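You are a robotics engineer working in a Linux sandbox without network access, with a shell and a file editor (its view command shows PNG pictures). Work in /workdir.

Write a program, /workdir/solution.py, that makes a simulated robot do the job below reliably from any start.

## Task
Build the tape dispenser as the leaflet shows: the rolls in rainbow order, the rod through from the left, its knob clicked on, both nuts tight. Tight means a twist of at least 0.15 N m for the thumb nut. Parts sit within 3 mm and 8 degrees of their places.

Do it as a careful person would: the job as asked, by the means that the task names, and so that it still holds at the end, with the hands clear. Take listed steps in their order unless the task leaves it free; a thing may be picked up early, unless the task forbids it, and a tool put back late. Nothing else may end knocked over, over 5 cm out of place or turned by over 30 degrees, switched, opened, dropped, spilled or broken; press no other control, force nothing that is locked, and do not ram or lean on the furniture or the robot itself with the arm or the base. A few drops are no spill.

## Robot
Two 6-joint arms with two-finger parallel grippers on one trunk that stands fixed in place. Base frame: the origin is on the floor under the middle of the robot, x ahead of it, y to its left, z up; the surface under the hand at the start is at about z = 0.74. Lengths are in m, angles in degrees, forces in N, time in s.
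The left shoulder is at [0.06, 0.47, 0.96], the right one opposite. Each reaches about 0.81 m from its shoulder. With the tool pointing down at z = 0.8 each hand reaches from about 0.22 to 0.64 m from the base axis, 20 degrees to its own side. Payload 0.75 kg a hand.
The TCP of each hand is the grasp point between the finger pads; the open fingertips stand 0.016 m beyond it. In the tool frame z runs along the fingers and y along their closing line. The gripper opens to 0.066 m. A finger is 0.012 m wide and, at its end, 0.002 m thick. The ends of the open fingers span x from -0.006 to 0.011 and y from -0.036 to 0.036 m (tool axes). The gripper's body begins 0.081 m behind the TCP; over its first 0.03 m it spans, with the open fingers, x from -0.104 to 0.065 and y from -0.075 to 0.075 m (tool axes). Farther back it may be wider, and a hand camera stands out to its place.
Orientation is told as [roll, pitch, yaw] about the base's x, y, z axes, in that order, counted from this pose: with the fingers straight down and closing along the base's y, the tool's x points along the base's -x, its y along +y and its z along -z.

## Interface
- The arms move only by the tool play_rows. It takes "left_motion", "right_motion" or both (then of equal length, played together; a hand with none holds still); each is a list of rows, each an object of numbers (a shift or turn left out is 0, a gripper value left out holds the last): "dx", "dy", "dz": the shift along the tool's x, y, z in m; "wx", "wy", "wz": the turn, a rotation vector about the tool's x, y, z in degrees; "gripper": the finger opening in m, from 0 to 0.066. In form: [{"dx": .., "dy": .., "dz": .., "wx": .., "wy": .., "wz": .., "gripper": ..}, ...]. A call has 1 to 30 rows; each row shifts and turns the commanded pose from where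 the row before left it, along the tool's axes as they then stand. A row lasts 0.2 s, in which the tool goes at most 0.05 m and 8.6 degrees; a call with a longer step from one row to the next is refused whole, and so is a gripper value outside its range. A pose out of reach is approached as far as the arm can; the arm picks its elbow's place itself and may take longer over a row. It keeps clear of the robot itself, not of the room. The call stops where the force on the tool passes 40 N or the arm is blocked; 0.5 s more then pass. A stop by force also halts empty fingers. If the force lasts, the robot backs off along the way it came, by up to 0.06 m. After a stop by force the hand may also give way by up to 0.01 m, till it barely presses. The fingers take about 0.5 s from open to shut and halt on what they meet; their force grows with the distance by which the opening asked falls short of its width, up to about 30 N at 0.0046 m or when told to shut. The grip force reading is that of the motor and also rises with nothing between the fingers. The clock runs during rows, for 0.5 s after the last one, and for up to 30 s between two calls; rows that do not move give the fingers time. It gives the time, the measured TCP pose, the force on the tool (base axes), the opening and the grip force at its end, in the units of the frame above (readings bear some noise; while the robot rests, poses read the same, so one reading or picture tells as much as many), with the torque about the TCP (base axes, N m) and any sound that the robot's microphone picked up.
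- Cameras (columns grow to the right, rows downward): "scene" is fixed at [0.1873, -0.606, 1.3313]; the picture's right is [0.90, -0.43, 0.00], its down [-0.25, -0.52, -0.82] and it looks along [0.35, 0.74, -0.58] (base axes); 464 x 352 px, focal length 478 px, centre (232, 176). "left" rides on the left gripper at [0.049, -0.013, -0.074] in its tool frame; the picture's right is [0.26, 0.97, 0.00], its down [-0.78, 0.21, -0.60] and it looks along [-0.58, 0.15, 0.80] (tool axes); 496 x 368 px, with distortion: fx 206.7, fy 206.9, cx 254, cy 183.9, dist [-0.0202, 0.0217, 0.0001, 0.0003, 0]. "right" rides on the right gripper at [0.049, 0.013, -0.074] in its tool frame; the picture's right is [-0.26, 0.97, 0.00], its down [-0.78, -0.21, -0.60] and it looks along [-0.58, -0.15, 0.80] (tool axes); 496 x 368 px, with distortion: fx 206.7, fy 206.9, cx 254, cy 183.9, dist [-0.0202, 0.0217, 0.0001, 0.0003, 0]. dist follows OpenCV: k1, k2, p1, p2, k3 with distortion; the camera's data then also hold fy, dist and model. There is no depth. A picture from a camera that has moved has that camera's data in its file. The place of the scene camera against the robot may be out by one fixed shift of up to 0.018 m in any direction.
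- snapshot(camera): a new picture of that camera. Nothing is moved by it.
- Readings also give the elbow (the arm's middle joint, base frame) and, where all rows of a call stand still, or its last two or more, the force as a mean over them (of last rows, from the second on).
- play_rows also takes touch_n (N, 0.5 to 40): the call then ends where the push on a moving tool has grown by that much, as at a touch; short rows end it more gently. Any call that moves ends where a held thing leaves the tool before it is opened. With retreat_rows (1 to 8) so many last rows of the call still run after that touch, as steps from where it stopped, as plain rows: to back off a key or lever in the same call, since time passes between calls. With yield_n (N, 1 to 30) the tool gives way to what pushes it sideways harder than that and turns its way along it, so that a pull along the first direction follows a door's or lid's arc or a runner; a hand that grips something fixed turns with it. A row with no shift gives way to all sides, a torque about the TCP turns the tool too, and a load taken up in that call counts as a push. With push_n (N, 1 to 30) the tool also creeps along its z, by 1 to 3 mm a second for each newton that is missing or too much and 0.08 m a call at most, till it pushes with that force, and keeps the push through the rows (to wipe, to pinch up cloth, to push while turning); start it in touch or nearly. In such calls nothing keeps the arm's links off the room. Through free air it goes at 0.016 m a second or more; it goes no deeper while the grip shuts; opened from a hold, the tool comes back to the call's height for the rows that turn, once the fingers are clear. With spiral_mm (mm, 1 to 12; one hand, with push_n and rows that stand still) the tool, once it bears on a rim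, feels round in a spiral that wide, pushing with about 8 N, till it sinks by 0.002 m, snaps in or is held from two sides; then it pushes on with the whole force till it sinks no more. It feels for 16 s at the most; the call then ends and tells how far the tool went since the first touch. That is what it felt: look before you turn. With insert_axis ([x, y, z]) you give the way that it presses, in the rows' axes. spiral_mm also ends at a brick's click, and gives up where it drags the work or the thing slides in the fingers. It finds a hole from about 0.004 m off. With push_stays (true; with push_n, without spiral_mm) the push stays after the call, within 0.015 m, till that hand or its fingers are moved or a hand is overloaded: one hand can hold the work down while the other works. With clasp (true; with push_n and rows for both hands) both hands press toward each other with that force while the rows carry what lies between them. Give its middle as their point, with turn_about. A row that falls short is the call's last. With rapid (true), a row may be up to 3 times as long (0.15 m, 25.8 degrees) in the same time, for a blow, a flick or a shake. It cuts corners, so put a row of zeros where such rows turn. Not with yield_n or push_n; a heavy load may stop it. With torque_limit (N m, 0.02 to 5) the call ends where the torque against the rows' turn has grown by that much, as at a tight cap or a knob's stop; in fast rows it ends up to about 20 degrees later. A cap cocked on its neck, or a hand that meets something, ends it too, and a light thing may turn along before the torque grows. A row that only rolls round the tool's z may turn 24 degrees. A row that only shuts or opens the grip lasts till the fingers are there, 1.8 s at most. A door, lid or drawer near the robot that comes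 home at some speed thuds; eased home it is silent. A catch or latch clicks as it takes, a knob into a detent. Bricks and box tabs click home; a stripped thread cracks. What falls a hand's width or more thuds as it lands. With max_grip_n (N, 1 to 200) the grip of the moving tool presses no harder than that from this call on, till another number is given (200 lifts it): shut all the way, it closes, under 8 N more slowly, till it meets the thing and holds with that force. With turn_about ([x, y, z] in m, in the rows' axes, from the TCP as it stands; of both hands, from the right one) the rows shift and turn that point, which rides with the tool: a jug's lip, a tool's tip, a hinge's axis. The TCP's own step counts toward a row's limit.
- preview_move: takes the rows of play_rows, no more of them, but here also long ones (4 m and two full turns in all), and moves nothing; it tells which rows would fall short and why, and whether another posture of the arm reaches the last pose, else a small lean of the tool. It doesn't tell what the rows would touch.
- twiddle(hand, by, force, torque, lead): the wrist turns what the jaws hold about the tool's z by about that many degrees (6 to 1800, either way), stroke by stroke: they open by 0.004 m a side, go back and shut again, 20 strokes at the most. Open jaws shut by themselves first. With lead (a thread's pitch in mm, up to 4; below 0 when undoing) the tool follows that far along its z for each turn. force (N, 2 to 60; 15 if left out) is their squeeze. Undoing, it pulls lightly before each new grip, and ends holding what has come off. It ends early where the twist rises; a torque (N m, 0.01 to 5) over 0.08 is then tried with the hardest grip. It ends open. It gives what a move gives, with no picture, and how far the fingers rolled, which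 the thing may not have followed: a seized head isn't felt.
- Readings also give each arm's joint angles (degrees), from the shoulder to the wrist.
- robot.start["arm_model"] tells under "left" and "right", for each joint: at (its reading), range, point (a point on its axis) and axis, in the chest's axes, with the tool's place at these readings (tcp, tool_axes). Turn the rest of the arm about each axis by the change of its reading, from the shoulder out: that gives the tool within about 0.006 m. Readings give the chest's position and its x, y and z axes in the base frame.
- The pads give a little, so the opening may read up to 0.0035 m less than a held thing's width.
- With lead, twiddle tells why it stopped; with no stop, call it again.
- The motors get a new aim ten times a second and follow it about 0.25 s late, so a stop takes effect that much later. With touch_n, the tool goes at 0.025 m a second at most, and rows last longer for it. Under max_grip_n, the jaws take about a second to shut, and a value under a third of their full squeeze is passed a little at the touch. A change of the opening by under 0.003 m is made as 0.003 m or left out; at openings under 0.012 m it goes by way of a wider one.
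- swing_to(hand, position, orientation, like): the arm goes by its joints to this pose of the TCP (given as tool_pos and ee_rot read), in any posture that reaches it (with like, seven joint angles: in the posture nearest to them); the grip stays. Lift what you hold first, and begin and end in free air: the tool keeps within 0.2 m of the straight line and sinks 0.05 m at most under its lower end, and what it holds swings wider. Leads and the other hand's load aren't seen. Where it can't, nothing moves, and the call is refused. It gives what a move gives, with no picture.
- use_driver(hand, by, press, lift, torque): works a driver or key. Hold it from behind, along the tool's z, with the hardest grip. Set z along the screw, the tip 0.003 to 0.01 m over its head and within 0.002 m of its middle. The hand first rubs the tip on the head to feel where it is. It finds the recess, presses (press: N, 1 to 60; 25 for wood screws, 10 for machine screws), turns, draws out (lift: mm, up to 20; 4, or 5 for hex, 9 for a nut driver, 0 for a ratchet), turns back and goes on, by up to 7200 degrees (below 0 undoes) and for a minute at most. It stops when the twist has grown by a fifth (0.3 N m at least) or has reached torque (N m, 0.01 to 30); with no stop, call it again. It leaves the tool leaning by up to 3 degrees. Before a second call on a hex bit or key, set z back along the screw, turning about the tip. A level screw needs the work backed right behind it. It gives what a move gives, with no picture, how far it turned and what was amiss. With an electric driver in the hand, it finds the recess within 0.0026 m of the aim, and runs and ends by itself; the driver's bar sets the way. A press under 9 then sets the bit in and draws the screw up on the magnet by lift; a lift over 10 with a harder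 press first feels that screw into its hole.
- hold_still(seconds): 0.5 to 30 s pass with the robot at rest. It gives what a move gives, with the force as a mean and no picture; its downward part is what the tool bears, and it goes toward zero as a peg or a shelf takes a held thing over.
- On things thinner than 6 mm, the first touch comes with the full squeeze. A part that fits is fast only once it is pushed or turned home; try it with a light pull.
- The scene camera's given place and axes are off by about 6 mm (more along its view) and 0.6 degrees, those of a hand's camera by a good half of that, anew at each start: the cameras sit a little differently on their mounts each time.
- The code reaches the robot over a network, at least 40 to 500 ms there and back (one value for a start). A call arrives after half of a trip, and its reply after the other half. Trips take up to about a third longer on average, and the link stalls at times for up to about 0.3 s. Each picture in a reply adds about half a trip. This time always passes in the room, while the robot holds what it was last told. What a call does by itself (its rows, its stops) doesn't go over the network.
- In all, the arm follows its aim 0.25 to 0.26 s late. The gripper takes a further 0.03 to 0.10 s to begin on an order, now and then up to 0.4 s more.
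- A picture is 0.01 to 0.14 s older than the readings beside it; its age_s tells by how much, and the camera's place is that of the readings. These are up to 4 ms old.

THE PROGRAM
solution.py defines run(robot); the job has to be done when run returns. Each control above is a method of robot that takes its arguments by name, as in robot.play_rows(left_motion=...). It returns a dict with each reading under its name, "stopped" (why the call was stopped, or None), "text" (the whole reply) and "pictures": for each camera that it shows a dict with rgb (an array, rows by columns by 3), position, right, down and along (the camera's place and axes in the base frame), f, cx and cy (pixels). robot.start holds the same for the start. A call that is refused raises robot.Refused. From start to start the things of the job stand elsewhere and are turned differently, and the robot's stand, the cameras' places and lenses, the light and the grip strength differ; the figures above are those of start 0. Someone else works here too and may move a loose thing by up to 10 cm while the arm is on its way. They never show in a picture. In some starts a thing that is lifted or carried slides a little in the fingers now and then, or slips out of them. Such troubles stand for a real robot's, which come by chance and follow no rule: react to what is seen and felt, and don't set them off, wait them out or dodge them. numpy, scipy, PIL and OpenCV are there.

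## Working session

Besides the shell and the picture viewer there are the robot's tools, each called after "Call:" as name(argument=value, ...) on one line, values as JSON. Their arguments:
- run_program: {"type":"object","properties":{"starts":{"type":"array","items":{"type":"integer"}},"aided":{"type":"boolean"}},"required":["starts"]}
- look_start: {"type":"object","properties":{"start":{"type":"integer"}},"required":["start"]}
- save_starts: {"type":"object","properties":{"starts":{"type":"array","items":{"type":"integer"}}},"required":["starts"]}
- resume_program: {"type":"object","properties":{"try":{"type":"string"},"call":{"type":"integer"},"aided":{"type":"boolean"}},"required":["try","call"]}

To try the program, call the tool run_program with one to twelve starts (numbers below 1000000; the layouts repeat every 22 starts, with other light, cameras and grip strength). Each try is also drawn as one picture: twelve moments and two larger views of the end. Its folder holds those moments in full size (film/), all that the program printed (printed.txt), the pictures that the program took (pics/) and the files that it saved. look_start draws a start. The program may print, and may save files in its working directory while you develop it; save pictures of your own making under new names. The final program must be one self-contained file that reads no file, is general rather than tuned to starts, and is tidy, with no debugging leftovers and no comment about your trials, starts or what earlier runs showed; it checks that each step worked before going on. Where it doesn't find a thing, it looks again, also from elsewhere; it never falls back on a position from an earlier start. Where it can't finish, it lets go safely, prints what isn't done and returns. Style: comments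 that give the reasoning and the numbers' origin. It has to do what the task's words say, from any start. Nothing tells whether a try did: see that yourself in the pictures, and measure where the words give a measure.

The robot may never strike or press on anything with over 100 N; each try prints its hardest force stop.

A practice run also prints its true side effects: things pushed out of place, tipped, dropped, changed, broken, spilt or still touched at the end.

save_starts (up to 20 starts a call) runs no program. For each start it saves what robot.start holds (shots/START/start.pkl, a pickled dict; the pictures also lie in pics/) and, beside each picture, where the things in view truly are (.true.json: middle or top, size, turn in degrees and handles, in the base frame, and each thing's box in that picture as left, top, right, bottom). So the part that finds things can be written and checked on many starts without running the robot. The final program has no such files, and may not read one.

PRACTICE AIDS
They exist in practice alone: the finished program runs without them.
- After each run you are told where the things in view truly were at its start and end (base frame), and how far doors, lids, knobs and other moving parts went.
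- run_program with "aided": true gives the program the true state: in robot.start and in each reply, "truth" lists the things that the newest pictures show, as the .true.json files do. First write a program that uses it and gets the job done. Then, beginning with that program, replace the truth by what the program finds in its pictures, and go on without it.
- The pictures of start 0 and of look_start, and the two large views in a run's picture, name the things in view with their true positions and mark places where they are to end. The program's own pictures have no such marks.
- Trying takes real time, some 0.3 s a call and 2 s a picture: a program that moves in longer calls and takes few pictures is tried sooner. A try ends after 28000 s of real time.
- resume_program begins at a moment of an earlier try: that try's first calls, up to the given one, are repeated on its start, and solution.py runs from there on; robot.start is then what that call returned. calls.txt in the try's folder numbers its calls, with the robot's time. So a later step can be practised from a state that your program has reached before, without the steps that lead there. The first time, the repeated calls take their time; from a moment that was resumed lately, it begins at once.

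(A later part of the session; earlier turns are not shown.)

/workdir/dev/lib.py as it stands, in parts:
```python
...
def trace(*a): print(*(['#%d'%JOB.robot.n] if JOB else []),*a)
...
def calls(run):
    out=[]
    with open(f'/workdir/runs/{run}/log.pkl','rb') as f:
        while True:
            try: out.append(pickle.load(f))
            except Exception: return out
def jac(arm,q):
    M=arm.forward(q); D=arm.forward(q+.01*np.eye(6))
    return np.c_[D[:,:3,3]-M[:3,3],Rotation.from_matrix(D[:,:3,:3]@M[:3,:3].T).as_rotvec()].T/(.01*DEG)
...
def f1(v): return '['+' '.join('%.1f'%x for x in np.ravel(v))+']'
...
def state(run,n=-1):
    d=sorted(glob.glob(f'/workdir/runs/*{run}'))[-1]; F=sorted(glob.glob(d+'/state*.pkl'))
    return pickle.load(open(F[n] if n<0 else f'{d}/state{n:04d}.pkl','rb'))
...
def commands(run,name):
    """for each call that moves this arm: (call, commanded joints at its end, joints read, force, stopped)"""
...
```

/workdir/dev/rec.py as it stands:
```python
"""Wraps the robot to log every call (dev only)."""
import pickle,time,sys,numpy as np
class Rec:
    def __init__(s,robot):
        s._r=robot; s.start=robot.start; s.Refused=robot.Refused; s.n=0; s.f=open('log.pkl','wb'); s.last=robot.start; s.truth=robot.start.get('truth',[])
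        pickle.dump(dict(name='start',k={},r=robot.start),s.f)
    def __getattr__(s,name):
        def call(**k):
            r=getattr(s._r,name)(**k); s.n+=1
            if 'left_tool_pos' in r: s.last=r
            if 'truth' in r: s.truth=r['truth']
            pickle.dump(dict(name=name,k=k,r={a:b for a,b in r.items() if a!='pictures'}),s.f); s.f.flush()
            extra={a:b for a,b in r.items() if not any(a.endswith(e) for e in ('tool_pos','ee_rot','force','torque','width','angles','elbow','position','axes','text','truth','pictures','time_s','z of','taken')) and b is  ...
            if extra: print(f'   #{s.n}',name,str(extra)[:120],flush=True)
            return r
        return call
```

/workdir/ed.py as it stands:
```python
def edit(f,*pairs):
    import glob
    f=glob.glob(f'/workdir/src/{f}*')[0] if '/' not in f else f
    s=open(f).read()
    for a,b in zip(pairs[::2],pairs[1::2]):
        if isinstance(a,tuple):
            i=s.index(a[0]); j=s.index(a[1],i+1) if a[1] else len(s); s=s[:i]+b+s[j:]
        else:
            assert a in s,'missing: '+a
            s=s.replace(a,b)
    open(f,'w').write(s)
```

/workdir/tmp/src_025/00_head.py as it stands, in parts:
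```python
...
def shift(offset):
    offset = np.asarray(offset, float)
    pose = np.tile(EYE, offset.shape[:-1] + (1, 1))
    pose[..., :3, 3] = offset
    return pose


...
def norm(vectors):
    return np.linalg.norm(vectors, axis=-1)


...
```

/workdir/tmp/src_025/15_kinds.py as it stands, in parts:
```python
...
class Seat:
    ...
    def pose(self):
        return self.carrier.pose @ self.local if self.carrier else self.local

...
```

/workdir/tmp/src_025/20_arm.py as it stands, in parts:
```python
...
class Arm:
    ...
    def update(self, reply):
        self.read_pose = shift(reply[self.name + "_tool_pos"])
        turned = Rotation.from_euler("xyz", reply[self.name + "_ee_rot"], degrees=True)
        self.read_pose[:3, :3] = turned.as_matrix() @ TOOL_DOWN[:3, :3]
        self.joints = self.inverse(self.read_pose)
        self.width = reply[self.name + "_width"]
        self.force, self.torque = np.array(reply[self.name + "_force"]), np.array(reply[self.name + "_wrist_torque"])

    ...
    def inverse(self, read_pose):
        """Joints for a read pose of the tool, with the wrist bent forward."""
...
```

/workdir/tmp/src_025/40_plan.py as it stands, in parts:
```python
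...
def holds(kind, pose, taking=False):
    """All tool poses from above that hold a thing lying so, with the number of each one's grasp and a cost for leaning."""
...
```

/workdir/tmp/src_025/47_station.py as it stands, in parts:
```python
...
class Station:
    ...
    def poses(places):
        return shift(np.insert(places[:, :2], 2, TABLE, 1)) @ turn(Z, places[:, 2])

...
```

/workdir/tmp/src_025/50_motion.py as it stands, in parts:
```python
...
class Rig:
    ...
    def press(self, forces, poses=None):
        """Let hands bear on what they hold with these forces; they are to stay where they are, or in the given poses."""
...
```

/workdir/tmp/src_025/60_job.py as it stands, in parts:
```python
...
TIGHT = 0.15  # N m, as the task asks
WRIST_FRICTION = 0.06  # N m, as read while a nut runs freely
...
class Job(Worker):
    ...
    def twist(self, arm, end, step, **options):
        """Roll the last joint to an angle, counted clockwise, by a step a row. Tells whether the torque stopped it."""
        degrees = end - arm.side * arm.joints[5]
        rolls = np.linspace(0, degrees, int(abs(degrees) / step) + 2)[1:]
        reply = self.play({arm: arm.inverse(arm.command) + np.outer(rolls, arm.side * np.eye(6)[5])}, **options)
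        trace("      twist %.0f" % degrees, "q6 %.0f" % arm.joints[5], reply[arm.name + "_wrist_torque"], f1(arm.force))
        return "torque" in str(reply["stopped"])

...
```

```bash
cd /workdir && ls runs | tail -15; ls runs/025_start74 | head; cat p q ov; sed -n 80,200p dev/lib.py; cat dev/loader.py
```

```text
024_start69
024_start76
024_start81
025_start44
025_start55
025_start57
025_start65
025_start66
025_start67
025_start68
025_start70
025_start71
025_start72
025_start73
025_start74
calls.txt
film
film.png
log.pkl
looks
out.txt
pics
printed.txt
solution.py
state0046.pkl
#!/bin/bash
# p start from to: lines of the latest run's log
d=$(ls -d /workdir/runs/${R:-*}_start$1 | tail -1); grep -v ' stock ' $d/out.txt | sed 's/  */ /g' | awk -v a=$2 -v b=$3 '{if (match($0,/#[0-9]+/)) n=substr($0,RSTART+1,RLENGTH-1)+0; if (n>=a && n<=b) print}' | sed -E "s/play_rows \{.(left|right) hand out of reach[^(]*\(row [0-9]+: /REACH /; s/ \| [a-z ]+ [0-9.]+\/0 / > /g" | awk '{k=($2=="REACH"); if (!(k&&p)) print; p=k}' | cut -c1-${W:-150}
#!/bin/bash
# q start from to : log without the plain looks
R=${R:-023} W=${W:-120} /workdir/p $1 $2 $3 | grep -v "^#[0-9]* see\|STATE t="
#!/bin/bash
for d in /workdir/runs/$1_*; do echo -n "${d##*start}: "; awk '/^Looking again/{sub(/Looking again: (the |a )?/,""); t=substr($0,1,48)} /STATE trouble/{printf "%s %s; ", $1, t} /STATE (done|error)/{printf "%s %s %s", $1,$4,$5} /^Not done/{printf "%s ",$0}' $d/out.txt | sed 's/ is not seen where it was[a-z ]*/ NS/g'; echo; done
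    d=tw(inv(pose)@thing.pose)
    SEEN.append('%s %.2f/%d d%.1f,%.1f'%(thing.name[:7],share,count,norm(d[:3]),skew(thing.kind,pose,thing.pose)))
    if share<.6 or share>1 and len(S.pictures)>4: trace('   LOW',thing.name,'%.2f/%d'%(share,count),f1(d))
    if share<.6 and len(S.pictures)<5: dump_look(S.world,S.pictures,[thing],'low')
def light(p):
    import copy
    p=copy.copy(p)
    for k in('features','edge_distance','hidden','glare'): p.__dict__.pop(k,None)
    return p
def dump_look(W,pictures,things,tag='look'):
    os.makedirs('looks',exist_ok=True); P=[light(p) for p in pictures]
    for p in P: p.rgb=None
    c=W.clutter; W.clutter=None
    pickle.dump((W,P,things),open(f'looks/{tag}{pictures[-1].i:04d}.pkl','wb')); W.clutter=c
def trace_look(job,pictures,things):
    trace('   see',''.join(p.arm.name[0] for p in pictures),' | '.join(SEEN)); SEEN.clear(); dump_look(job.world,pictures,things)
def get_look(run,n):
    d=sorted(glob.glob(f'/workdir/runs/*{run}'))[-1]; W,P,T=pickle.load(open(sorted(glob.glob(f'{d}/looks/*{int(n):04d}.pkl'))[0],'rb'))
    for p in P: p.rgb=cv2.imread(f'{d}/looks/{p.i}.png')[:,:,::-1].copy()
    return W,P,T
def state(run,n=-1):
    d=sorted(glob.glob(f'/workdir/runs/*{run}'))[-1]; F=sorted(glob.glob(d+'/state*.pkl'))
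    return pickle.load(open(F[n] if n<0 else f'{d}/state{n:04d}.pkl','rb'))
def why(job,arm,q,width,but=(),rival=None):
    """what limits the room of a hand at these joints"""
    P=job.planner; S=arm.solids(q[None],width); out={}
    for t in job.world.things:
        if t not in but and t.parent not in job.arms: out[t.name]=min(out.get(t.name,99),gaps(S[:2],[(t.shape,t.pose)],.03)[0]/MM,gaps(S[2:],[(t.shape,t.pose)],.03)[0]/MM/2.5)
    out['beam']=min(gaps(S[:2],[(BEAM,EYE)],.03)[0]/MM,gaps(S[2:],[(BEAM,EYE)],.03)[0]/MM/2.5)
    o=P.other(arm); out['rival']=(gaps(S,rival or o.solids(o.joints,o.width),.06)[0]/MM-15)/3
    for nm,G in(('fingers',S[:2]),('body',S[2:])):
        p=np.hstack([carry(M,h.points) for s,M in G for h in s.hulls])[0]; out['clutter '+nm]=(p[:,2]-job.world.clutter.height(p)).min()/MM
    out['table']=(p[:,2].min()-TABLE)/MM*.4
    return f1(q)+' '+', '.join('%s %.1f'%kv for kv in out.items() if kv[1]<9.9)
Thing.mishaps=0; Thing.hue=None; Thing.fast=False; Arm.in_step=True
def truly(L,n,name,near=None):
    """true centres (mm, base frame), yaw and tilt of the things of this name at call n"""
    T=L[n]['r'].get('truth',[]); b=next(t for k in range(n,-1,-1) for t in L[k]['r'].get('truth',[]) if t['name']=='dispenser base')
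    B=shift(np.r_[b['centre'][:2],TABLE])@turn(Z,b['yaw'])
    out=[np.r_[(inv(B)@shift(t['centre']))[:3,3]/MM,(t['yaw']-b['yaw']+90)%180-90,t['tilt']] for t in T if name in t['name']]
    return min(out,key=lambda x:norm(x[:3]-near),default=np.zeros(5)) if near else out
def story(run,a,b,name,arm='left',at=None):
    """true place (base axes) of the named thing nearest to a hand, beside the hand's estimated tips, call by call"""
    L=calls(run); A=(get_look(run,at)[0] if at else state(run)).arms[arm=='right']
    for n in range(a,b):
        r=L[n]['r']
        if 'left_tool_pos' not in r or arm+'_motion' not in L[n]['k']: continue
        A.update(r); b_=next(t for k in range(n,-1,-1) for t in L[k]['r'].get('truth',[]) if t['name']=='dispenser base')
        B=shift(np.r_[b_['centre'][:2],TABLE])@turn(Z,b_['yaw']); M=inv(B)@A.pose@TIPS
        print(n,f1(truly(L,n,name,tuple(M[:3,3]/MM))),'tips',f1(M[:3,3]/MM),'z',M[:2,2],'w %.1f'%(A.width/MM),f1(A.force),'base',f1(np.array(b_['centre'][:2])/MM),b_['yaw'])
def pictures_of(run,W,a,b):
    """the pictures that a try took between two calls"""
    run=sorted(glob.glob(f'/workdir/runs/*{run}'))[-1].split('/')[-1]; L=calls(run); P=[]; keep=[(x.read_pose,x.joints,x.width) for x in W.arms]
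    for n in range(a,b):
        if L[n]['name']=='snapshot':
            arm=W.arms[L[n]['k']['camera']=='right']; r=next(L[k]['r'] for k in range(n,0,-1) if 'left_tool_pos' in L[k]['r'])
            for x in W.arms: x.update(r)
            D=dict(L[0]['r']['pictures'][arm.name]); M=arm.read_pose@arm.read_mount
            D.update(rgb=cv2.imread(f'/workdir/runs/{run}/looks/{n}.png')[:,:,::-1].copy(),position=M[:3,3],right=M[:3,0],down=M[:3,1],along=M[:3,2]); p=Picture(D,arm,W.arms); p.i=n; P.append(p)
    for x,k in zip(W.arms,keep): x.read_pose,x.joints,x.width=k
    return P
def explain(W,t,n=4):
    """the best-reaching tool poses on a thing, and what is in their way"""
    class J: pass
    J.world=W; J.arms=W.arms; J.planner=Planner(W)
    for a in W.arms:
        tools,num,c=holds(t.kind,t.pose); q=a.joints_for(tools); w=GRASPS[t.kind].widths[num]+PLAY
        full=J.planner.price(a,tools,w,c,but=[t]); pc=posture_cost(q)+c
        for k in np.argsort(full+pc)[:n]: print(a.name[0],'grasp',num[k],'w%.0f tilt %.0f'%(w[k]/MM-9,tilt_of(tools[k])),'cost %.1f/%.1f'%(full[k],pc[k]),why(J,a,q[k],w[k],[t],[(BEAM,mm(-900))]))
def commands(run,name):
    """for each call that moves this arm: (call, commanded joints at its end, joints read, force, stopped)"""
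    L=calls(run); A=Arm(name,L[0]['r']); C=A.read_pose; out=[]
    for n,l in enumerate(L):
        r,k=l['r'],l['k']
        if l['name']=='swing_to' and k['hand']==name:
            C=shift(k['position']); C[:3,:3]=Rotation.from_euler('xyz',k['orientation'],degrees=True).as_matrix()@TOOL_DOWN[:3,:3]
        elif name+'_motion' in k:
            for row in k[name+'_motion']: C=C@screw(np.array([round(row.get(x,0),4 if x[0]=='d' else 2) for x in('dx','dy','dz','wx','wy','wz')])*spread(1000,1))
        else: continue
        A.update(r)
        if r['stopped'] or 'out of reach' in r['text']: C=A.forward(A.joints+A.lag(A.joints)[0])
        out.append((n,A.inverse(C),A.joints,A.force,r['stopped'],len(k.get(name+'_motion',[])),r['time_s']))
    return A,out
import sys; sys.path.insert(0,'/workdir/dev')
from drive import *
@guard
def run(robot):
    job=begin(robot)
    job.build(); job.leave(); save(job,'done')
```

```bash
cd /workdir && grep -h "wrench" runs/025_start*/out.txt | cut -c1-100;  grep -n "squeeze\|station\|Looking\|fetch knob" runs/025_start74/out.txt | cut -c1-150 | head -60
```

```text
#957    wrench [ 0.14 -0.05 -0.04  0.02] 22.4 [-1.9 0.4 -0.6]
#1030    wrench [ 0.28  0.31  0.26  0.18] 23.8 [1.6 -0.5 0.3]
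#1174    wrench [ 0.09 -0.10 -0.05  0.11] 22.2 [-2.3 1.6 -2.9]
#1243    wrench [ 0.42  0.29  0.17  0.09] 24.0 [-0.8 -1.5 -1.4]
#863    wrench [ 0.05  0.07 -0.14 -0.05] 22.4 [-2.9 -0.8 -2.5]
#931    wrench [ 0.32  0.32  0.11  0.18] 24.0 [3.3 -1.6 -1.6]
#1079    wrench [ 0.13  0.12  0.06 -0.01] 23.0 [-3.3 -0.6 -2.5]
#1163    wrench [ 0.45  0.24  0.29  0.17] 24.0 [1.1 -0.7 -1.6]
#1040    wrench [ 0.35  0.39  0.30  0.27] 23.8 [-1.6 -0.7 0.3]
#1178    wrench [ 0.23  0.47  0.32  0.36] 23.5 [-0.4 -0.1 0.3]
#1603    wrench [ 0.40  0.57  0.32  0.23] 23.7 [-1.8 0.4 0.6]
#1742    wrench [ 0.38  0.49  0.47  0.23] 23.7 [-1.0 0.2 0.1]
#886    wrench [ 0.39  0.40  0.30  0.16] 23.8 [-1.7 0.5 -1.2]
#905    wrench [ 0.54  0.39  0.35  0.24] 23.8 [-2.0 0.1 0.4]
#1061    wrench [ 0.46  0.35  0.14  0.04] 23.8 [-1.7 0.3 0.0]
#861    wrench [ 0.33  0.49  0.46  0.22] 23.6 [-0.8 0.5 0.6]
#1010    wrench [ 0.23  0.32  0.40  0.35] 22.9 [-0.6 0.6 1.6]
#954    wrench [ 0.38  0.23  0.15  0.05] 23.9 [-1.1 -0.2 -0.9]
#1094    wrench [ 0.42  0.38  0.27  0.02] 23.8 [-1.5 -0.1 0.2]
#1103    wrench [ 0.41  0.33  0.11  0.13] 23.7 [-2.4 -0.2 -0.1]
#1254    wrench [ 0.24  0.22  0.14 -0.03] 23.1 [-2.1 -1.4 0.8]
#914    wrench [ 0.13  0.20  0.14  0.07] 23.8 [-2.4 -0.3 -1.6]
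#1039    wrench [ 0.35  0.26  0.23  0.07] 24.0 [-1.1 0.2 -0.3]
#859    wrench [ 0.49  0.36  0.29  0.19] 23.7 [-1.4 0.0 -0.7]
#1001    wrench [ 0.30  0.29  0.29  0.22] 23.7 [-2.1 0.1 -1.2]
2:#46 station [  0.39  -0.23 -63.85] effort 29.809835221964875 way 10.957994889462952
180:Looking again: the end plate does not go home
213:Looking again: the rod is not seen where it was expected
256:#735 fetch knob right 4.3 lean 16 to base [95.0 24.0 33.0]
268:#765    squeeze 3 [2.9 0.3 -0.2] [-2.0 0.2 0.3] [8.6 -0.6 -0.4] [0.4 -0.1 0.4]
269:#766    squeeze 5 [10.5 8.7 2.1] [-1.6 0.1 0.0] [-7.2 -0.7 2.8] [1.2 0.2 2.5]
271:#767    squeeze 7 [2.4 7.9 2.0] [-1.0 0.1 -0.1] [10.8 0.1 0.5] [1.7 0.1 3.3]
272:Looking again: the knob does not go home
283:#799    squeeze 3 [5.4 0.5 0.9] [-0.4 -0.7 -0.2] [13.4 1.4 -0.1] [1.3 -0.1 1.3]
284:#800    squeeze 5 [8.0 -2.0 0.6] [-0.7 -1.3 -0.4] [-29.7 0.1 0.8] [1.0 -0.1 1.4]
285:#801    squeeze 7 [10.9 0.6 3.8] [-0.4 -1.9 -0.3] [-32.0 0.3 3.8] [1.7 -0.2 3.2]
287:#802    squeeze 9 [3.0 9.2 1.2] [0.4 -1.9 -0.6] [5.8 0.9 -0.1] [2.2 -0.2 3.6]
288:Looking again: the knob does not go home
299:#857    squeeze 3 [1.7 -2.9 0.3] [-2.0 -0.6 0.9] [-11.9 -2.2 0.1] [0.1 0.6 0.0]
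300:#858    squeeze 5 [7.7 5.2 2.8] [-1.8 -0.8 0.7] [-26.0 -3.2 3.4] [1.0 0.4 2.1]
301:#859    squeeze 7 [11.6 1.2 6.2] [-1.2 -0.9 0.6] [-17.2 0.9 4.7] [1.9 0.0 3.0]
302:#860    squeeze 9 [10.5 -7.7 7.4] [-1.0 -0.9 0.3] [-33.9 -3.5 6.9] [2.2 -0.0 3.2]
304:#861    squeeze 11 [2.9 8.3 1.3] [-0.4 -1.0 -0.4] [7.0 1.6 -0.7] [3.9 0.3 3.5]
305:Looking again: the knob does not go home
312:#928 fetch knob right 3.3 lean 14 to base [95.0 24.0 33.0]
324:#960    squeeze 3 [3.1 -2.3 0.5] [-1.6 0.4 0.0] [-17.1 -3.8 0.4] [0.1 0.4 0.1]
325:#961    squeeze 5 [9.0 15.0 3.0] [-0.8 -0.3 -0.8] [-30.4 -3.9 2.2] [1.3 0.6 2.0]
326:#962    squeeze 7 [8.5 -10.8 2.7] [-0.2 -1.1 -1.0] [-30.6 -4.0 5.8] [2.1 -0.0 3.5]
327:#963    squeeze 9 [11.7 -6.4 3.9] [1.1 -1.3 -0.9] [-24.6 -1.4 6.7] [3.4 0.4 4.6]
329:#964    squeeze 11 [0.7 3.7 -0.1] [1.6 -1.4 -0.9] [2.8 -0.6 0.4] [3.6 0.2 3.0]
330:Looking again: the knob does not go home
341:#998    squeeze 3 [3.3 -2.3 0.4] [-1.1 0.1 0.0] [-22.3 -3.3 0.6] [0.9 -0.5 1.6]
342:#999    squeeze 5 [6.7 -0.4 2.8] [-0.7 -0.0 -0.1] [-15.4 0.4 1.5] [1.8 0.3 2.4]
343:#1000    squeeze 7 [9.0 -3.7 3.0] [0.4 -0.2 -0.4] [-29.2 -4.4 5.2] [3.0 0.1 3.7]
345:#1001    squeeze 9 [1.1 4.5 0.8] [1.6 -0.5 -0.5] [3.3 0.9 -0.3] [4.0 0.0 5.0]
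346:Looking again: the knob does not go home
359:#1062    squeeze 3 [2.5 -10.0 1.3] [-1.3 0.3 -0.1] [-18.3 -0.8 -1.5] [0.1 0.1 0.3]
360:#1063    squeeze 5 [5.9 0.9 3.5] [-0.8 0.2 -0.1] [-29.7 -1.6 1.7] [0.5 -0.1 1.5]
361:#1064    squeeze 7 [8.8 6.3 2.9] [-0.6 -0.1 -0.4] [-20.1 -1.8 3.4] [1.2 -0.9 2.1]
363:#1065    squeeze 9 [0.3 4.1 1.9] [0.6 -0.4 -0.6] [6.0 0.9 -0.6] [2.1 -0.7 3.9]
364:Looking again: the knob does not go home
```

```bash
cd /workdir && cat > tmp/kn.py <<'E'
import sys; sys.path.insert(0,'dev')
from lib import *
import re
for d in sorted(glob.glob('runs/02[345]_start*')):
    run=d.split('/')[1]; txt=open(d+'/out.txt').read()
    ns=[(int(a),int(b)) for a,b in re.findall(r'#(\d+)\s+squeeze (\d+)',txt)]
    if not ns: continue
    L=calls(run); A=[Arm(n,L[0]['r']) for n in('left','right')]
    st=re.findall(r'station (\[.*?\])',txt)
    last=[ns[i] for i in range(len(ns)) if i==len(ns)-1 or ns[i+1][1]==3]
    n,N=last[0]
    r=L[n]['r']
    for a in A: a.update(r)
    print(run,st[0],'N',[x[1] for x in last],*['%s%s w%.0f |F|max %.0f'%(a.name[0],np.round(a.joints[:5]).astype(int),a.width/MM,max(norm(L[k]['r'][a.name+'_force']) for k,_ in ns)) for a in A], r['stopped'] and 'STOP')
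E
python tmp/kn.py
```

```text
023_start48 [   0.32   -0.16 -108.11] N [9] l[ 60  53  66   4  24] w0 |F|max 29 r[  25   13  138   35   29] w20 |F|max 18 None
023_start49 [  0.26   0.14  90.36] N [9] l[  40   14  136   36   32] w21 |F|max 19 r[ 64  39  90  25  36] w0 |F|max 17 None
023_start50 [   0.32   -0.06 -114.51] N [9] l[ 46  44  77  27  52] w0 |F|max 18 r[  45   23  119   26   31] w21 |F|max 22 None
023_start52 [  0.38  -0.23 -63.79] N [9, 11] l[ 62  58  53   4  37] w0 |F|max 35 r[  13   31  103   21   51] w21 |F|max 17 STOP
023_start54 [  0.29  -0.02 -88.76] N [9] l[  49   30  107   28   32] w0 |F|max 22 r[  48   27  110   23   30] w21 |F|max 18 None
023_start58 [  0.32  -0.08 244.09] N [9] l[ 50  49  70  23  46] w0 |F|max 20 r[  42   18  127   25   30] w20 |F|max 18 None
023_start59 [  0.31  -0.20 -81.50] N [9] l[ 68  51  65 -11  43] w0 |F|max 39 r[  21   19  125   26   37] w21 |F|max 13 None
023_start60 [  0.31  -0.13 -94.87] N [11] l[ 58  44  79   9  35] w0 |F|max 28 r[  35   17  129   22   25] w21 |F|max 18 None
023_start61 [  0.28   0.12  83.29] N [9] l[  41   17  131   29   34] w21 |F|max 16 r[ 61  38  91  28  40] w0 |F|max 33 None
023_start62 [   0.33   -0.07 -114.00] N [13] l[ 46  49  69  24  55] w0 |F|max 22 r[  35   24  139  133   37] w21 |F|max 27 None
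023_start64 [   0.30    0.04  264.68] N [9] l[  44   26  114   33   29] w0 |F|max 16 r[  47   31  108   55   33] w21 |F|max 20 None
024_start43 [   0.32   -0.12 -102.94] N [11] l[ 52  48  73  19  49] w0 |F|max 14 r[  38   18  128   26   23] w21 |F|max 17 None
024_start44 [   0.30    0.16  266.83] N [13] l[  25   18  131   43   31] w0 |F|max 19 r[ 53  43  95  84  29] w21 |F|max 23 None
024_start46 [  0.27   0.05  89.81] N [9] l[  55   19  125   23   24] w20 |F|max 21 r[  57   29  109   36   33] w0 |F|max 23 None
024_start51 [  0.32  -0.08 259.41] N [11] l[ 50  41  85  19  45] w0 |F|max 23 r[  46   22  121   18   27] w21 |F|max 20 None
024_start53 [   0.36   -0.04 -117.39] N [11] l[ 39  47  73  30  49] w0 |F|max 25 r[  39   27  133  131   31] w21 |F|max 22 None
024_start56 [  0.31  -0.09 -92.52] N [13] l[ 52  42  83  22  41] w0 |F|max 22 r[  23   28  130   86   42] w21 |F|max 23 None
024_start57 [  0.30   0.05 -84.09] N [9] l[ 52  42  83  23  42] w0 |F|max 20 r[  41   21  122   25   32] w20 |F|max 16 None
024_start63 [   0.26    0.11 -273.39] N [9] l[  43   16  131   28   34] w20 |F|max 18 r[ 65  36  96  28  34] w0 |F|max 20 None
024_start69 [   0.32   -0.05 -110.63] N [13] l[ 46  42  81  26  48] w0 |F|max 26 r[  41   22  127   76   24] w21 |F|max 25 None
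024_start76 [  0.30  -0.03 -88.79] N [9] l[  49   31  104   28   33] w0 |F|max 15 r[  48   28  109   16   32] w21 |F|max 21 None
024_start81 [  0.39  -0.13 248.37] N [13] l[ 51  53  68  15  28] w0 |F|max 32 r[  33   21  122   20   27] w21 |F|max 27 None
025_start44 [   0.30    0.16  266.79] N [13, 9] l[  26   19  129   42   32] w0 |F|max 18 r[ 49  47  94  97  45] w21 |F|max 23 None
025_start55 [  0.31   0.06 -89.72] N [13, 11] l[  40   23  119   38   29] w0 |F|max 25 r[ 54  37  92  14  40] w21 |F|max 37 None
025_start57 [  0.30   0.04 -84.04] N [11] l[  43   28  111   36   36] w0 |F|max 18 r[  43   32  116   85   30] w21 |F|max 21 None
025_start65 [  0.32  -0.12 257.06] N [11] l[ 51  49  70  20  53] w0 |F|max 20 r[  34   21  124   34   32] w21 |F|max 20 None
025_start66 [  0.30   0.15 -93.21] N [11] l[  26   18  131   43   30] w0 |F|max 20 r[ 58  47  73  21  46] w21 |F|max 39 None
025_start67 [  0.31  -0.07 253.18] N [11] l[ 49  43  81  24  47] w0 |F|max 17 r[  40   20  132   74   22] w21 |F|max 24 None
025_start68 [  0.27   0.03  89.88] N [9] l[  43   27  120   56   41] w21 |F|max 19 r[  55   27  113   38   32] w0 |F|max 20 None
025_start70 [   0.32   -0.16 -108.14] N [11] l[ 58  50  70   8  31] w0 |F|max 16 r[  33   13  137   27   19] w21 |F|max 21 None
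025_start71 [  0.26   0.16  90.47] N [9] l[  36   13  138   38   32] w21 |F|max 23 r[ 63  43  83  34  45] w0 |F|max 24 None
025_start72 [   0.32   -0.06 -114.48] N [9] l[ 46  47  72  27  54] w0 |F|max 23 r[  44   23  120   27   30] w20 |F|max 22 None
025_start73 [  0.32  -0.08 249.56] N [13] l[ 49  47  73  19  54] w0 |F|max 21 r[  48   20  124   12   23] w20 |F|max 29 None
025_start74 [  0.39  -0.23 -63.85] N [7, 9, 11, 11, 9, 9] l[ 65  58  54 -10  38] w0 |F|max 35 r[  13   31  103   22   52] w21 |F|max 18 STOP
```

```bash
cd /workdir && cat dev/drive.py; ls runs/025_start74/state*; sed -n '1p;730,740p' runs/025_start74/calls.txt | cut -c1-150
```

```text
"""Dev driver: saves the job at each step and resumes from such a state."""
import lib
from lib import *
from rec import Rec
import traceback,resource
class Enough(Exception): pass
def save(job,tag=''):
    if lib.SEEN: trace('   stock',' | '.join(lib.SEEN)); lib.SEEN.clear()
    if os.path.exists('/workdir/tmp/limit') and tag!='error':
        job.tr=getattr(job,'tr',0)+(tag=='trouble')
    R=job.robot; T=job.troubles; job.robot=job.troubles=None; pickle.dump(job,open(f'state{R.n:04d}.pkl','wb')); job.robot=R; job.troubles=T
    trace('== STATE',tag,'t=%.0f cpu=%.0f mem=%d'%(R.last['time_s'],time.process_time(),resource.getrusage(0).ru_maxrss//1000))
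    if tag=='trouble' and job.tr>=int(open('/workdir/tmp/limit').read()): raise Enough
lib.trace_state=save
def trouble(job,t):
    if not isinstance(t,Trouble): traceback.print_exc(-3,file=sys.stdout)
    save(job,'trouble')
lib.trace_trouble=trouble
def begin(robot,resume=None):
    """resume: {start:(run,call)}"""
    sys.stdout=open('out.txt','w',buffering=1); R=Rec(robot); s=int(os.getcwd().split('start')[1].split('_')[0])
    if robot.start['time_s']>0:
        run,n=resume[s]; job=pickle.load(open(glob.glob(f'/workdir/runs/{run:03d}_start{s}*/state{n:04d}.pkl')[0],'rb')); job.robot=R; R.n=n
        lib.JOB=job; job.tr=0; job.troubles=Trouble,robot.Refused,ValueError,IndexError
        for a in job.arms:
            q=a.joints; a.update(robot.start); trace('resumed',a.name,f1(a.joints-q))
    else:
        job=lib.JOB=Job(R)
    job.s=s
    return job
def guard(f):
    def run(robot):
        try: f(robot)
        except Enough: pass
        except Exception: traceback.print_exc(-3,file=sys.stdout); save(lib.JOB,'error')
    return run
runs/025_start74/state0046.pkl
runs/025_start74/state0095.pkl
runs/025_start74/state0122.pkl
runs/025_start74/state0189.pkl
runs/025_start74/state0214.pkl
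runs/025_start74/state0242.pkl
runs/025_start74/state0269.pkl
runs/025_start74/state0305.pkl
runs/025_start74/state0332.pkl
runs/025_start74/state0360.pkl
runs/025_start74/state0392.pkl
runs/025_start74/state0421.pkl
runs/025_start74/state0454.pkl
runs/025_start74/state0526.pkl
runs/025_start74/state0557.pkl
runs/025_start74/state0568.pkl
runs/025_start74/state0735.pkl
runs/025_start74/state0772.pkl
runs/025_start74/state0807.pkl
runs/025_start74/state0866.pkl
runs/025_start74/state0928.pkl
runs/025_start74/state0969.pkl
runs/025_start74/state1006.pkl
runs/025_start74/state1070.pkl
1 1.9 s swing_to
730 1607.8 s snapshot
731 1610.8 s play_rows
732 1611.1 s snapshot
733 1613.7 s play_rows
734 1614.0 s snapshot
735 1619.6 s play_rows
736 1650.3 s play_rows
737 1650.7 s snapshot
738 1653.2 s play_rows
739 1655.4 s play_rows
740 1656.7 s play_rows
```

```bash
cd /workdir && cat > tmp/kn2.py <<'E'
import sys; sys.path.insert(0,'dev')
from lib import *
import re
for run,name in (('025_start74','left'),('025_start66','right'),('023_start59','left')):
    txt=open(f'runs/{run}/out.txt').read()
    ns={int(a):int(b) for a,b in re.findall(r'#(\d+)\s+squeeze (\d+)',txt)}
    A,C=commands(run,name)
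    for n,c,q,F,st,rows,t in C:
        if n in ns and n<1000:
            lead=c-q-A.lag(q)[0]
            w=np.linalg.solve(jac(A,q).T,lead*STIFFNESS)
            print(n,ns[n],'lead',lead,'pred',f1(-w[:3]),'read',f1(F),st and st[:60])
    print(A.lag(q)[1]); 
    n=list(ns)[0]; q=[x for x in C if x[0]==n][0][2]
    print('N per degree',np.linalg.solve(jac(A,q).T,np.diag(STIFFNESS))[:3])
E
python tmp/kn2.py
```

```text
765 3 lead [ 0.06  0.07 -0.39  0.13 -0.39 -0.24] pred [-5.1 9.5 1.5] read [3.0 -8.1 -0.4] None
766 5 lead [ 0.15  0.42 -0.92  0.00 -0.63 -0.02] pred [-12.5 27.1 4.4] read [-3.6 6.3 2.8] None
767 7 lead [ 0.00  0.00  0.00 -0.00 -0.00  0.00] pred [0.0 -0.0 0.0] read [4.6 -9.8 0.5] stopped in row 4 (left hand): the force on the tool passed i
799 3 lead [ 0.11  0.03 -0.20 -0.15 -0.43  0.17] pred [-0.6 3.2 1.6] read [6.8 -11.6 -0.1] None
800 5 lead [ 0.16  0.38 -1.01 -0.09 -0.43  0.07] pred [-13.6 30.7 3.7] read [-12.1 27.1 0.8] None
801 7 lead [ 0.21  0.41 -0.74 -0.22 -1.26  0.26] pred [-7.2 17.8 6.2] read [-12.8 29.3 3.8] None
802 9 lead [ 0.00  0.00 -0.00  0.00  0.00 -0.00] pred [-0.0 0.0 0.0] read [3.2 -4.9 -0.1] stopped in row 3 (left hand): the force on the tool passed i
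857 3 lead [ 0.10  0.04 -0.41  0.26 -0.21 -0.02] pred [-4.2 6.8 2.3] read [-6.8 10.0 0.1] None
858 5 lead [ 0.21  0.24 -0.61  0.79 -0.60 -0.78] pred [-3.8 5.5 7.4] read [-13.4 22.5 3.4] None
859 7 lead [ 0.36  0.41 -0.87  0.23 -0.88  0.40] pred [-10.5 21.1 5.8] read [-6.1 16.1 4.7] None
860 9 lead [ 0.37  0.69 -1.22  0.41 -0.94  0.18] pred [-16.4 29.1 9.1] read [-16.8 29.6 6.9] None
861 11 lead [ 0.00  0.00 -0.00  0.00  0.00  0.00] pred [-0.0 0.0 0.0] read [4.3 -5.7 -0.7] stopped in row 4 (left hand): the force on the tool passed i
960 3 lead [ 0.13 -0.00 -0.41  0.21 -0.25 -0.36] pred [-4.0 5.7 2.2] read [-10.3 14.2 0.4] None
961 5 lead [ 0.22  0.19 -0.62  0.76 -0.50 -0.54] pred [-6.2 6.5 6.1] read [-15.6 26.4 2.2] None
962 7 lead [ 0.36  0.33 -0.59  0.61 -1.09 -0.33] pred [-3.9 7.2 7.5] read [-15.8 26.5 5.8] None
963 9 lead [ 0.39  0.63 -0.93  0.55 -0.84 -0.23] pred [-11.5 19.7 8.8] read [-11.0 22.0 6.7] None
964 11 lead [ 0.00  0.00 -0.00 -0.00  0.00  0.00] pred [-0.0 0.0 -0.0] read [0.5 -2.8 0.4] stopped in row 4 (left hand): the force on the tool passed i
998 3 lead [ 0.14  0.06 -0.19  0.06 -0.59  0.05] pred [-0.1 2.7 2.1] read [-11.6 19.3 0.6] None
999 5 lead [ 0.22  0.35 -0.67  0.47 -0.60 -0.28] pred [-8.1 12.7 6.1] read [-5.6 14.4 1.5] None
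[ 0.15  1.39  0.45  0.10  0.26  0.20]
N per degree [[ -3.54   5.59 -13.27   3.07   2.75  -1.52]
 [ -1.66 -11.95  28.36  -0.69  -7.10   0.07]
 [ -0.00  -5.50   0.41   0.73   2.87  -0.27]]
650 3 lead [ 0.22 -0.02  0.01  0.43 -0.57 -0.41] pred [3.0 3.4 2.4] read [-3.4 -9.4 -0.2] None
651 5 lead [ 0.49  0.28 -0.67  0.38 -0.49 -0.10] pred [-5.7 -13.2 3.2] read [-0.5 -7.1 1.9] None
652 7 lead [ 0.69  0.52 -0.95  0.82 -0.82  0.15] pred [-8.1 -19.1 5.8] read [-7.3 -19.9 3.0] None
653 9 lead [ 0.99  0.57 -0.90  0.78 -1.26  0.28] pred [-5.2 -18.0 7.4] read [-13.2 -31.5 4.1] None
654 11 lead [ 1.21  0.43 -0.82  0.97 -1.60 -0.09] pred [-1.6 -13.6 8.3] read [-13.8 -36.6 5.2] None
[ 0.15  0.63  0.45  0.09  0.21  0.20]
N per degree [[ -3.61   5.03 -11.72  -0.21   3.52  -0.50]
 [  2.24   8.10 -18.87  -2.08   3.73   1.25]
 [  0.00  -5.56  -0.56  -1.19   3.19   0.50]]
738 3 lead [ 0.37  0.01 -0.37 -0.05 -0.47  0.00] pred [-1.2 6.6 1.5] read [-5.9 18.5 0.0] None
739 5 lead [ 0.50  0.26 -0.76  0.16 -0.87 -0.18] pred [-5.3 16.0 3.9] read [-5.6 17.7 2.4] None
740 7 lead [ 0.63  0.37 -0.80  0.26 -1.28  0.07] pred [-4.8 16.1 5.7] read [-11.2 34.2 3.7] None
741 9 lead [ 0.82  0.54 -0.90  0.17 -1.72  0.01] pred [-4.9 17.9 8.1] read [-11.4 36.5 6.1] None
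[ 0.15  1.42  0.45  0.11  0.27  0.20]
N per degree [[-3.79  4.01 -9.44  1.91  1.81 -1.30]
 [-1.55 -9.82 23.14 -0.54 -5.77 -0.01]
 [-0.00 -5.53 -0.12  0.64  3.14 -0.25]]
```

```bash
cd /workdir && grep -n "Looking\|fetch nut\|grip nut" runs/025_start66/out.txt | cut -c1-140 | head; python - <<'E'
import sys; sys.path.insert(0,'dev')
from lib import *
L=calls('025_start66'); last=None
for n,l in enumerate(L):
    if n<700 and n>3: continue
    T=[t for t in l['r'].get('truth',[]) if 'nut' in t['name']]
    s=' '.join(f1(np.array(t['centre'])*1000)+' t%.0f'%t['tilt'] for t in T)
    k=[tuple(np.round(np.array(t['centre'])*300)) for t in T]
    if T and k!=last: print(n,l['name'],s, [f1(np.array(l['r'].get(a+'_tool_pos',[0]))*1000)+' w%.0f'%(l['r'].get(a+'_width',0)*1000) for a in ('left','right')])
    if T: last=k
    if n>1000: break
E
```

```text
50:Looking again: the red roll has left the fingers
271:#701 fetch nut right 7.6 lean 45 to base [-70.0 -42.0 47.5]
273:#708    grip nut [1.1 0.1 -0.7 -0.3 0.4 -0.1] width 0.0 of 24
274:Looking again: the jaws did not close on the nut as they should
280:#757 fetch nut right 0.8 lean 16 to base [70.0 -42.0 47.5]
282:#762    grip nut [-0.8 0.3 -1.1 0.1 -0.3 -0.1] width 23.8 of 24
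332:#890 fetch nut left 1000.0 lean 2 to base [-70.0 -42.0 47.5]
333:Looking again: no hand can take the nut
337:#935 fetch nut left 1000.0 lean 2 to base [-70.0 -42.0 47.5]
338:Looking again: no hand can take the nut
```

```bash
cd /workdir; python - <<'E'
import sys; sys.path.insert(0,'dev')
from lib import *
L=calls('025_start66'); print(len(L), sorted({t['name'] for t in L[0]['r'].get('truth',[])}))
for n in (0,46,700,701,702,703,704,705,706,707,708,709,710,711,712,730,740,757):
    l=L[n]; T=[t for t in l['r'].get('truth',[]) if 'nut' in t['name']]
    print(n,l['name'],len(l['r'].get('truth',[])),' '.join(f1(np.array(t['centre'])*1000)+' t%.0f'%t['tilt'] for t in T), f1(np.array(l['r'].get('right_tool_pos',[0]))*1000), l['r'].get('right_width'), l['r'].get('heard'))
for n in (701,757):
    J=state('025_start66',n); print([ (f1(t.pose[:3,3]/MM),f1(t.pose[:3,2])) for t in J.world.all('nut')])
E
R=025 W=160 ./p 66 701 709; ./v 025_start66 60 703
```

```text
1112 ['dispenser base', 'dispenser rod', 'divider', 'end plate', 'spotted tape roll', 'tear bar']
0 start 16  [338.9 -101.8 999.5] 0.066 None
46 play_rows 16  [302.0 -448.6 1032.1] 0.066 None
700 snapshot 16  [0.0] None None
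701 snapshot 16  [0.0] None None
702 play_rows 16  [595.5 -123.5 1051.0] 0.0658 None
703 play_rows 16  [648.0 -78.3 829.7] 0.0658 None
704 snapshot 16  [0.0] None None
705 play_rows 16  [648.8 -79.8 775.3] 0.0328 None
706 play_rows 16  [648.3 -78.0 775.5] 0.0328 None
707 play_rows 16  [648.8 -77.8 761.7] 0.0328 None
708 play_rows 16  [648.3 -77.2 761.2] 0.0 None
709 play_rows 16  [648.9 -76.7 761.9] 0.033 None
710 play_rows 16  [649.9 -78.1 831.8] 0.033 None
711 play_rows 16  [650.4 -78.3 833.0] 0.066 None
712 play_rows 16  [651.3 -77.7 836.7] 0.066 None
730 snapshot 16  [0.0] None None
740 snapshot 16  [0.0] None None
757 play_rows 16  [302.0 -448.7 1032.1] 0.066 None
[('[599.6 -179.9 747.9]', '[-0.0 0.0 1.0]'), ('[655.0 -74.8 747.6]', '[-0.0 0.0 1.0]')]
[('[599.6 -179.9 748.0]', '[-0.0 0.0 1.0]'), ('[668.6 -15.8 747.5]', '[-0.0 0.0 1.0]')]
#701 see lr base 0.89/1169 d0.4,0.1 | bar 0.96/211 d0.3,0.5
#701 rests bar [-0.2 0.2 -0.1 -0.3 -0.1 0.4]
#701 == STATE t=1268 cpu=121 mem=315
#701 fetch nut right 7.6 lean 45 to base [-70.0 -42.0 47.5]
#704 see r nut 0.97/30 d0.8,1.2
#708 grip nut [1.1 0.1 -0.7 -0.3 0.4 -0.1] width 0.0 of 24
Looking again: the jaws did not close on the nut as they shouldTraceback (most recent call last):
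  File "/workdir/./v", line 8, in <module>
    W,P,T=get_look('start'+run if '_' not in run else run,n)
          ~~~~~~~~^^^^^^^^^^^^^^^^^^^^^^^^^^^^^^^^^^^^^^^^^^
  File "/workdir/dev/lib.py", line 97, in get_look
    d=sorted(glob.glob(f'/workdir/runs/*{run}'))[-1]; W,P,T=pickle.load(open(sorted(glob.glob(f'{d}/looks/*{int(n):04d}.pkl'))[0],'rb'))
                                                                             ~~~~~~~~~~~~~~~~~~~~~~~~~~~~~~~~~~~~~~~~~~~~~~~~~^^^
IndexError: list index out of range
```

```bash
cd /workdir && python - <<'E'
from ed import edit
edit('50','''    def press(self, forces, poses=None):
        """Let hands bear on what they hold with these forces; they are to stay where they are, or in the given poses."""
''','''    def press(self, forces, poses=None, holder=None):
        """Let hands bear on what they hold with these forces; they are to stay where they are, or in the given poses.

        A holder only stands against the other hand, so it need not overcome its friction.
        """
''','''            commands[arm] = np.linspace(arm.inverse(arm.command), joints + sag + lead + np.clip(lead, -friction, friction), 5)[1:]
''','''            lead += np.clip(lead, -friction, friction) * (arm is not holder)
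            commands[arm] = np.linspace(arm.inverse(arm.command), joints + sag + lead, 5)[1:]
''')
edit('60','''        climb, with the rod and the plates, so they bear down as well.
        """
''','''        climb, with the rod and the plates, so they bear down as well. A stretched arm reads several times what
        it pushes, and would be stopped at 40 N; so it only holds.
        """
''','''        trims = {arm: 0 * Z for arm in pushes}
        for newtons in range(3, 15, 2):
''','''        trims, forces = {arm: 0 * Z for arm in pushes}, {arm: 3 * push for arm, push in pushes.items()}
        holder = min((arm for arm in pushes if arm.joints[2] < 80), key=lambda arm: arm.joints[2], default=None)
        for newtons in range(3, 19, 2):
''','''                trims[arm] -= 0.7 * (drift - drift @ axis * axis)
            reply = self.press({arm: newtons * (push - 0.25 * Z) for arm, push in pushes.items()},
                               {arm: shift(trims[arm] + closed * push) @ homes[arm] for arm, push in pushes.items()})
''','''                trims[arm] -= 0.7 * (drift - drift @ axis * axis)
                if norm(arm.force) < 25:
                    forces[arm] = newtons * (pushes[arm] - 0.25 * Z)
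            reply = self.press(forces, {arm: shift(trims[arm] + closed * push) @ homes[arm] for arm, push in pushes.items()}, holder)
''','''            if clicked or reply["stopped"]:
''','''            if clicked or reply["stopped"] or closed > 6 * MM:
''','STROKE = np.linspace(-160, 130, 16)','STROKE = np.linspace(-160, 120, 16)',
'''        """Turn a nut on by 24 degrees, each worth 0.008 N m, held in the middle of the pads. Tells whether it is tight."""
''','''        """Turn a nut on, held in the middle of the pads, till the jaws ride over its corners. Tells whether it is tight.

        That takes 24 degrees from a grip on its flats, and twice as many from one on its corners.
        """
''',('''        torques = []
        for _ in range(4):''','''        self.press({arm: 0 * Z})
        trace("   wrench"'''),'''        torques, tight = [], False
        while len(torques) < (4 if tight else 8):
            self.twist(arm, arm.side * arm.joints[5] + 6, 2)
            torques.append(arm.torque[2] - WRIST_FRICTION)
            tight = sum(sorted(torques)[-2:]) / 2 > TIGHT + TORQUE_NOISE
''','''        return np.mean(sorted(torques)[1:]) > TIGHT''','''        return tight''',
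'''WRIST_FRICTION = 0.06  # N m, as read while a nut runs freely
''','''WRIST_FRICTION, TORQUE_NOISE = 0.06, 0.06  # N m, as read while a nut runs freely
''')
E
sed -n '/def squeeze/,/return clicked/p;/def wrench/,/return tight/p' src/60_job.py; grep -h "squeeze" runs/025_start{44,55,73}/out.txt | cut -c1-120
```

```text
    def squeeze(self, pusher, backer):
        """Press the knob and the rod together, harder step by step, and tell whether it has clicked.

        It takes 9 N as the joints are asked for it, and the grip slides from 15 N on. Pressing makes the hands
        climb, with the rod and the plates, so they bear down as well. A stretched arm reads several times what
        it pushes, and would be stopped at 40 N; so it only holds.
        """
        axis, clicked = self.base.pose[:3, 0], False
        pushes = {pusher: -axis, backer: axis}
        homes = {arm: arm.pose for arm in pushes}
        trims, forces = {arm: 0 * Z for arm in pushes}, {arm: 3 * push for arm, push in pushes.items()}
        holder = min((arm for arm in pushes if arm.joints[2] < 80), key=lambda arm: arm.joints[2], default=None)
        for newtons in range(3, 19, 2):
            drifts = {arm: (arm.pose @ TIPS - homes[arm] @ TIPS)[:3, 3] for arm in pushes}
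            closed = np.mean([drifts[arm] @ push for arm, push in pushes.items()])
            for arm, drift in drifts.items():
                trims[arm] -= 0.7 * (drift - drift @ axis * axis)
                if norm(arm.force) < 25:
                    forces[arm] = newtons * (pushes[arm] - 0.25 * Z)
            reply = self.press(forces, {arm: shift(trims[arm] + closed * push) @ homes[arm] for arm, push in pushes.items()}, holder)
            trace("   squeeze", newtons, *(f1(self.base.pose[:3, :3].T @ v) for arm in pushes for v in (arm.force, (arm.pose - homes[arm])[:3, 3] / MM)))
            clicked = "snap" in self.sounds or "click" in self.sounds
            if clicked or reply["stopped"] or closed > 6 * MM:
                break
        for newtons in (4, 0):
            self.press({arm: -newtons * Z for arm in pushes})
        return clicked
    def wrench(self, arm, nut):
        """Turn a nut on, held in the middle of the pads, till the jaws ride over its corners. Tells whether it is tight.

        That takes 24 degrees from a grip on its flats, and twice as many from one on its corners.
        """
        self.swing(arm, arm.joints)
        self.look([arm], nut)
        self.clamp(arm, self.over(arm, nut, arm.side * arm.joints[5]) @ mm(-PAD_X))
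        self.press({arm: -8 * Z})
        torques, tight = [], False
        while len(torques) < (4 if tight else 8):
            self.twist(arm, arm.side * arm.joints[5] + 6, 2)
            torques.append(arm.torque[2] - WRIST_FRICTION)
            tight = sum(sorted(torques)[-2:]) / 2 > TIGHT + TORQUE_NOISE
        self.press({arm: 0 * Z})
        trace("   wrench", np.array(torques), "%.1f" % (arm.width / MM), f1((inv(arm.pose @ TIPS) @ nut.pose)[:3, 3] / MM))
        return tight
#581    squeeze 3 [4.0 2.0 -1.0] [-0.3 0.5 -0.0] [-7.4 -2.7 -0.8] [-0.2 0.1 -0.1]
#582    squeeze 5 [10.3 0.5 -0.2] [-0.3 0.4 -0.1] [-8.0 -3.2 -0.2] [0.1 0.5 -0.2]
#583    squeeze 7 [15.7 -3.8 1.4] [-0.3 0.4 -0.2] [-10.5 1.2 0.5] [0.2 0.6 -0.1]
#584    squeeze 9 [21.6 -6.0 2.8] [-0.4 0.4 -0.1] [-15.6 1.2 -0.2] [0.2 0.8 -0.1]
#585    squeeze 11 [18.0 1.9 2.3] [-0.5 0.2 -0.1] [-17.1 -0.8 -0.6] [0.4 0.7 -0.1]
#586    squeeze 13 [21.4 -0.8 1.0] [-0.9 -0.1 -0.4] [-17.9 2.0 -0.9] [0.8 0.7 -0.1]
#703    squeeze 3 [5.5 -1.1 -2.9] [-0.5 -0.3 0.2] [-5.9 -5.9 -2.0] [-0.2 0.4 0.0]
#704    squeeze 5 [15.1 -4.7 1.2] [-0.9 -1.1 0.1] [-7.4 0.5 -1.1] [-0.2 0.4 0.0]
#705    squeeze 7 [20.3 -8.3 1.6] [-0.9 -0.7 0.4] [-11.8 -1.0 -1.3] [-0.1 0.7 0.2]
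#706    squeeze 9 [16.5 -0.8 2.9] [-2.1 1.6 2.3] [-15.3 -2.1 1.6] [-0.2 0.7 0.1]
#602    squeeze 3 [9.9 -5.5 -0.5] [-2.3 -0.8 0.9] [-7.5 -2.4 1.0] [0.7 -0.8 -0.1]
#603    squeeze 5 [17.8 -6.7 1.4] [-2.1 0.3 1.2] [-17.1 -10.2 1.5] [1.0 0.9 0.5]
#604    squeeze 7 [22.8 -8.3 1.3] [-2.3 1.0 1.5] [-18.6 -8.0 1.0] [1.2 1.3 0.8]
#605    squeeze 9 [21.2 -6.3 1.8] [-3.5 1.1 2.0] [-19.5 -5.5 4.7] [1.2 1.8 1.1]
#606    squeeze 11 [21.5 -3.4 4.4] [-5.5 2.2 2.8] [-20.3 -3.8 2.5] [3.3 1.7 1.4]
#607    squeeze 13 [34.4 -12.2 4.2] [-7.8 0.9 2.6] [-24.3 -6.1 3.9] [5.9 0.6 1.6]
#631    squeeze 3 [4.1 0.8 0.2] [-1.3 -0.0 1.3] [-7.4 -2.2 0.5] [0.5 -0.1 0.7]
#632    squeeze 5 [20.0 -9.0 0.8] [-1.4 0.9 1.3] [-14.4 -8.6 1.7] [0.6 0.3 0.8]
#633    squeeze 7 [18.4 -3.8 2.0] [-2.0 1.7 1.5] [-17.1 -7.1 3.6] [0.5 0.9 0.9]
#634    squeeze 9 [26.2 -8.5 2.4] [-1.8 2.1 1.5] [-20.4 -6.3 3.8] [0.4 2.2 0.5]
#635    squeeze 11 [17.3 2.7 4.4] [-2.6 3.0 1.5] [-20.6 0.3 3.4] [1.0 2.9 0.7]
#660    squeeze 3 [6.5 -0.5 0.7] [-2.0 0.8 0.7] [-2.2 4.3 -0.2] [0.1 0.1 -0.1]
#661    squeeze 5 [12.6 -0.3 2.3] [-3.6 0.7 1.5] [-12.6 -7.3 0.1] [-1.2 1.0 -0.4]
#662    squeeze 7 [20.8 -3.6 2.7] [-3.9 0.7 1.7] [-13.0 -3.7 -0.3] [-1.5 1.3 -0.4]
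#663    squeeze 9 [18.4 -0.8 5.6] [-5.2 -0.1 2.0] [-19.1 -8.9 -0.4] [-2.3 1.5 -1.5]
#664    squeeze 11 [27.6 -5.9 4.1] [-6.3 0.5 2.2] [-15.3 2.4 -1.6] [-2.3 1.4 -1.4]
#665    squeeze 13 [28.1 -3.7 7.5] [-8.2 0.3 2.8] [-14.3 9.5 -2.0] [-2.4 1.1 -1.8]
```

```bash
cd /workdir && python - <<'E'
from ed import edit
edit('60','''            for arm, drift in drifts.items():
                trims''','''            if closed > 5.5 * MM:  # the grip is sliding
                break
            for arm, drift in drifts.items():
                trims''',' or closed > 6 * MM:',':','norm(arm.force) < 25','norm(arm.force) < 28',
'''        It takes 9 N as the joints are asked for it, and the grip slides from 15 N on. Pressing makes the hands
        climb, with the rod and the plates, so they bear down as well. A stretched arm reads several times what
        it pushes, and would be stopped at 40 N; so it only holds.
''','''        It takes 9 to 13 N as the joints are asked for it. Pressing makes the hands climb, with the rod and the
        plates, so they bear down as well. A stretched arm reads several times what it pushes, and would be
        stopped at 40 N; so it only holds.
''')
E
R=025 W=130 ./q 65 340 900 | grep -v "feed\|gone" | head -70
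```

```text
Looking again: the divider does not go home
#439 == STATE trouble t=846 cpu=85 mem=229
Looking again: the divider does not go home
#556 == STATE trouble t=1014 cpu=88 mem=229
Looking again: the divider does not go home
#692 == STATE trouble t=1253 cpu=101 mem=229
Looking again: the divider does not go home
#820 == STATE trouble t=1451 cpu=105 mem=229
#874 == STATE survey t=1570 cpu=117 mem=234
#874 fetch divider right 31.9 lean 20 to None [450.0 -150.0 742.0]
#887 grip divider [3.3 1.8 4.2 -0.8 1.4 0.2] width 0.0 of 23
Looking again: the jaws did not close on the divider as they should
#890 == STATE trouble t=1610 cpu=119 mem=253
```

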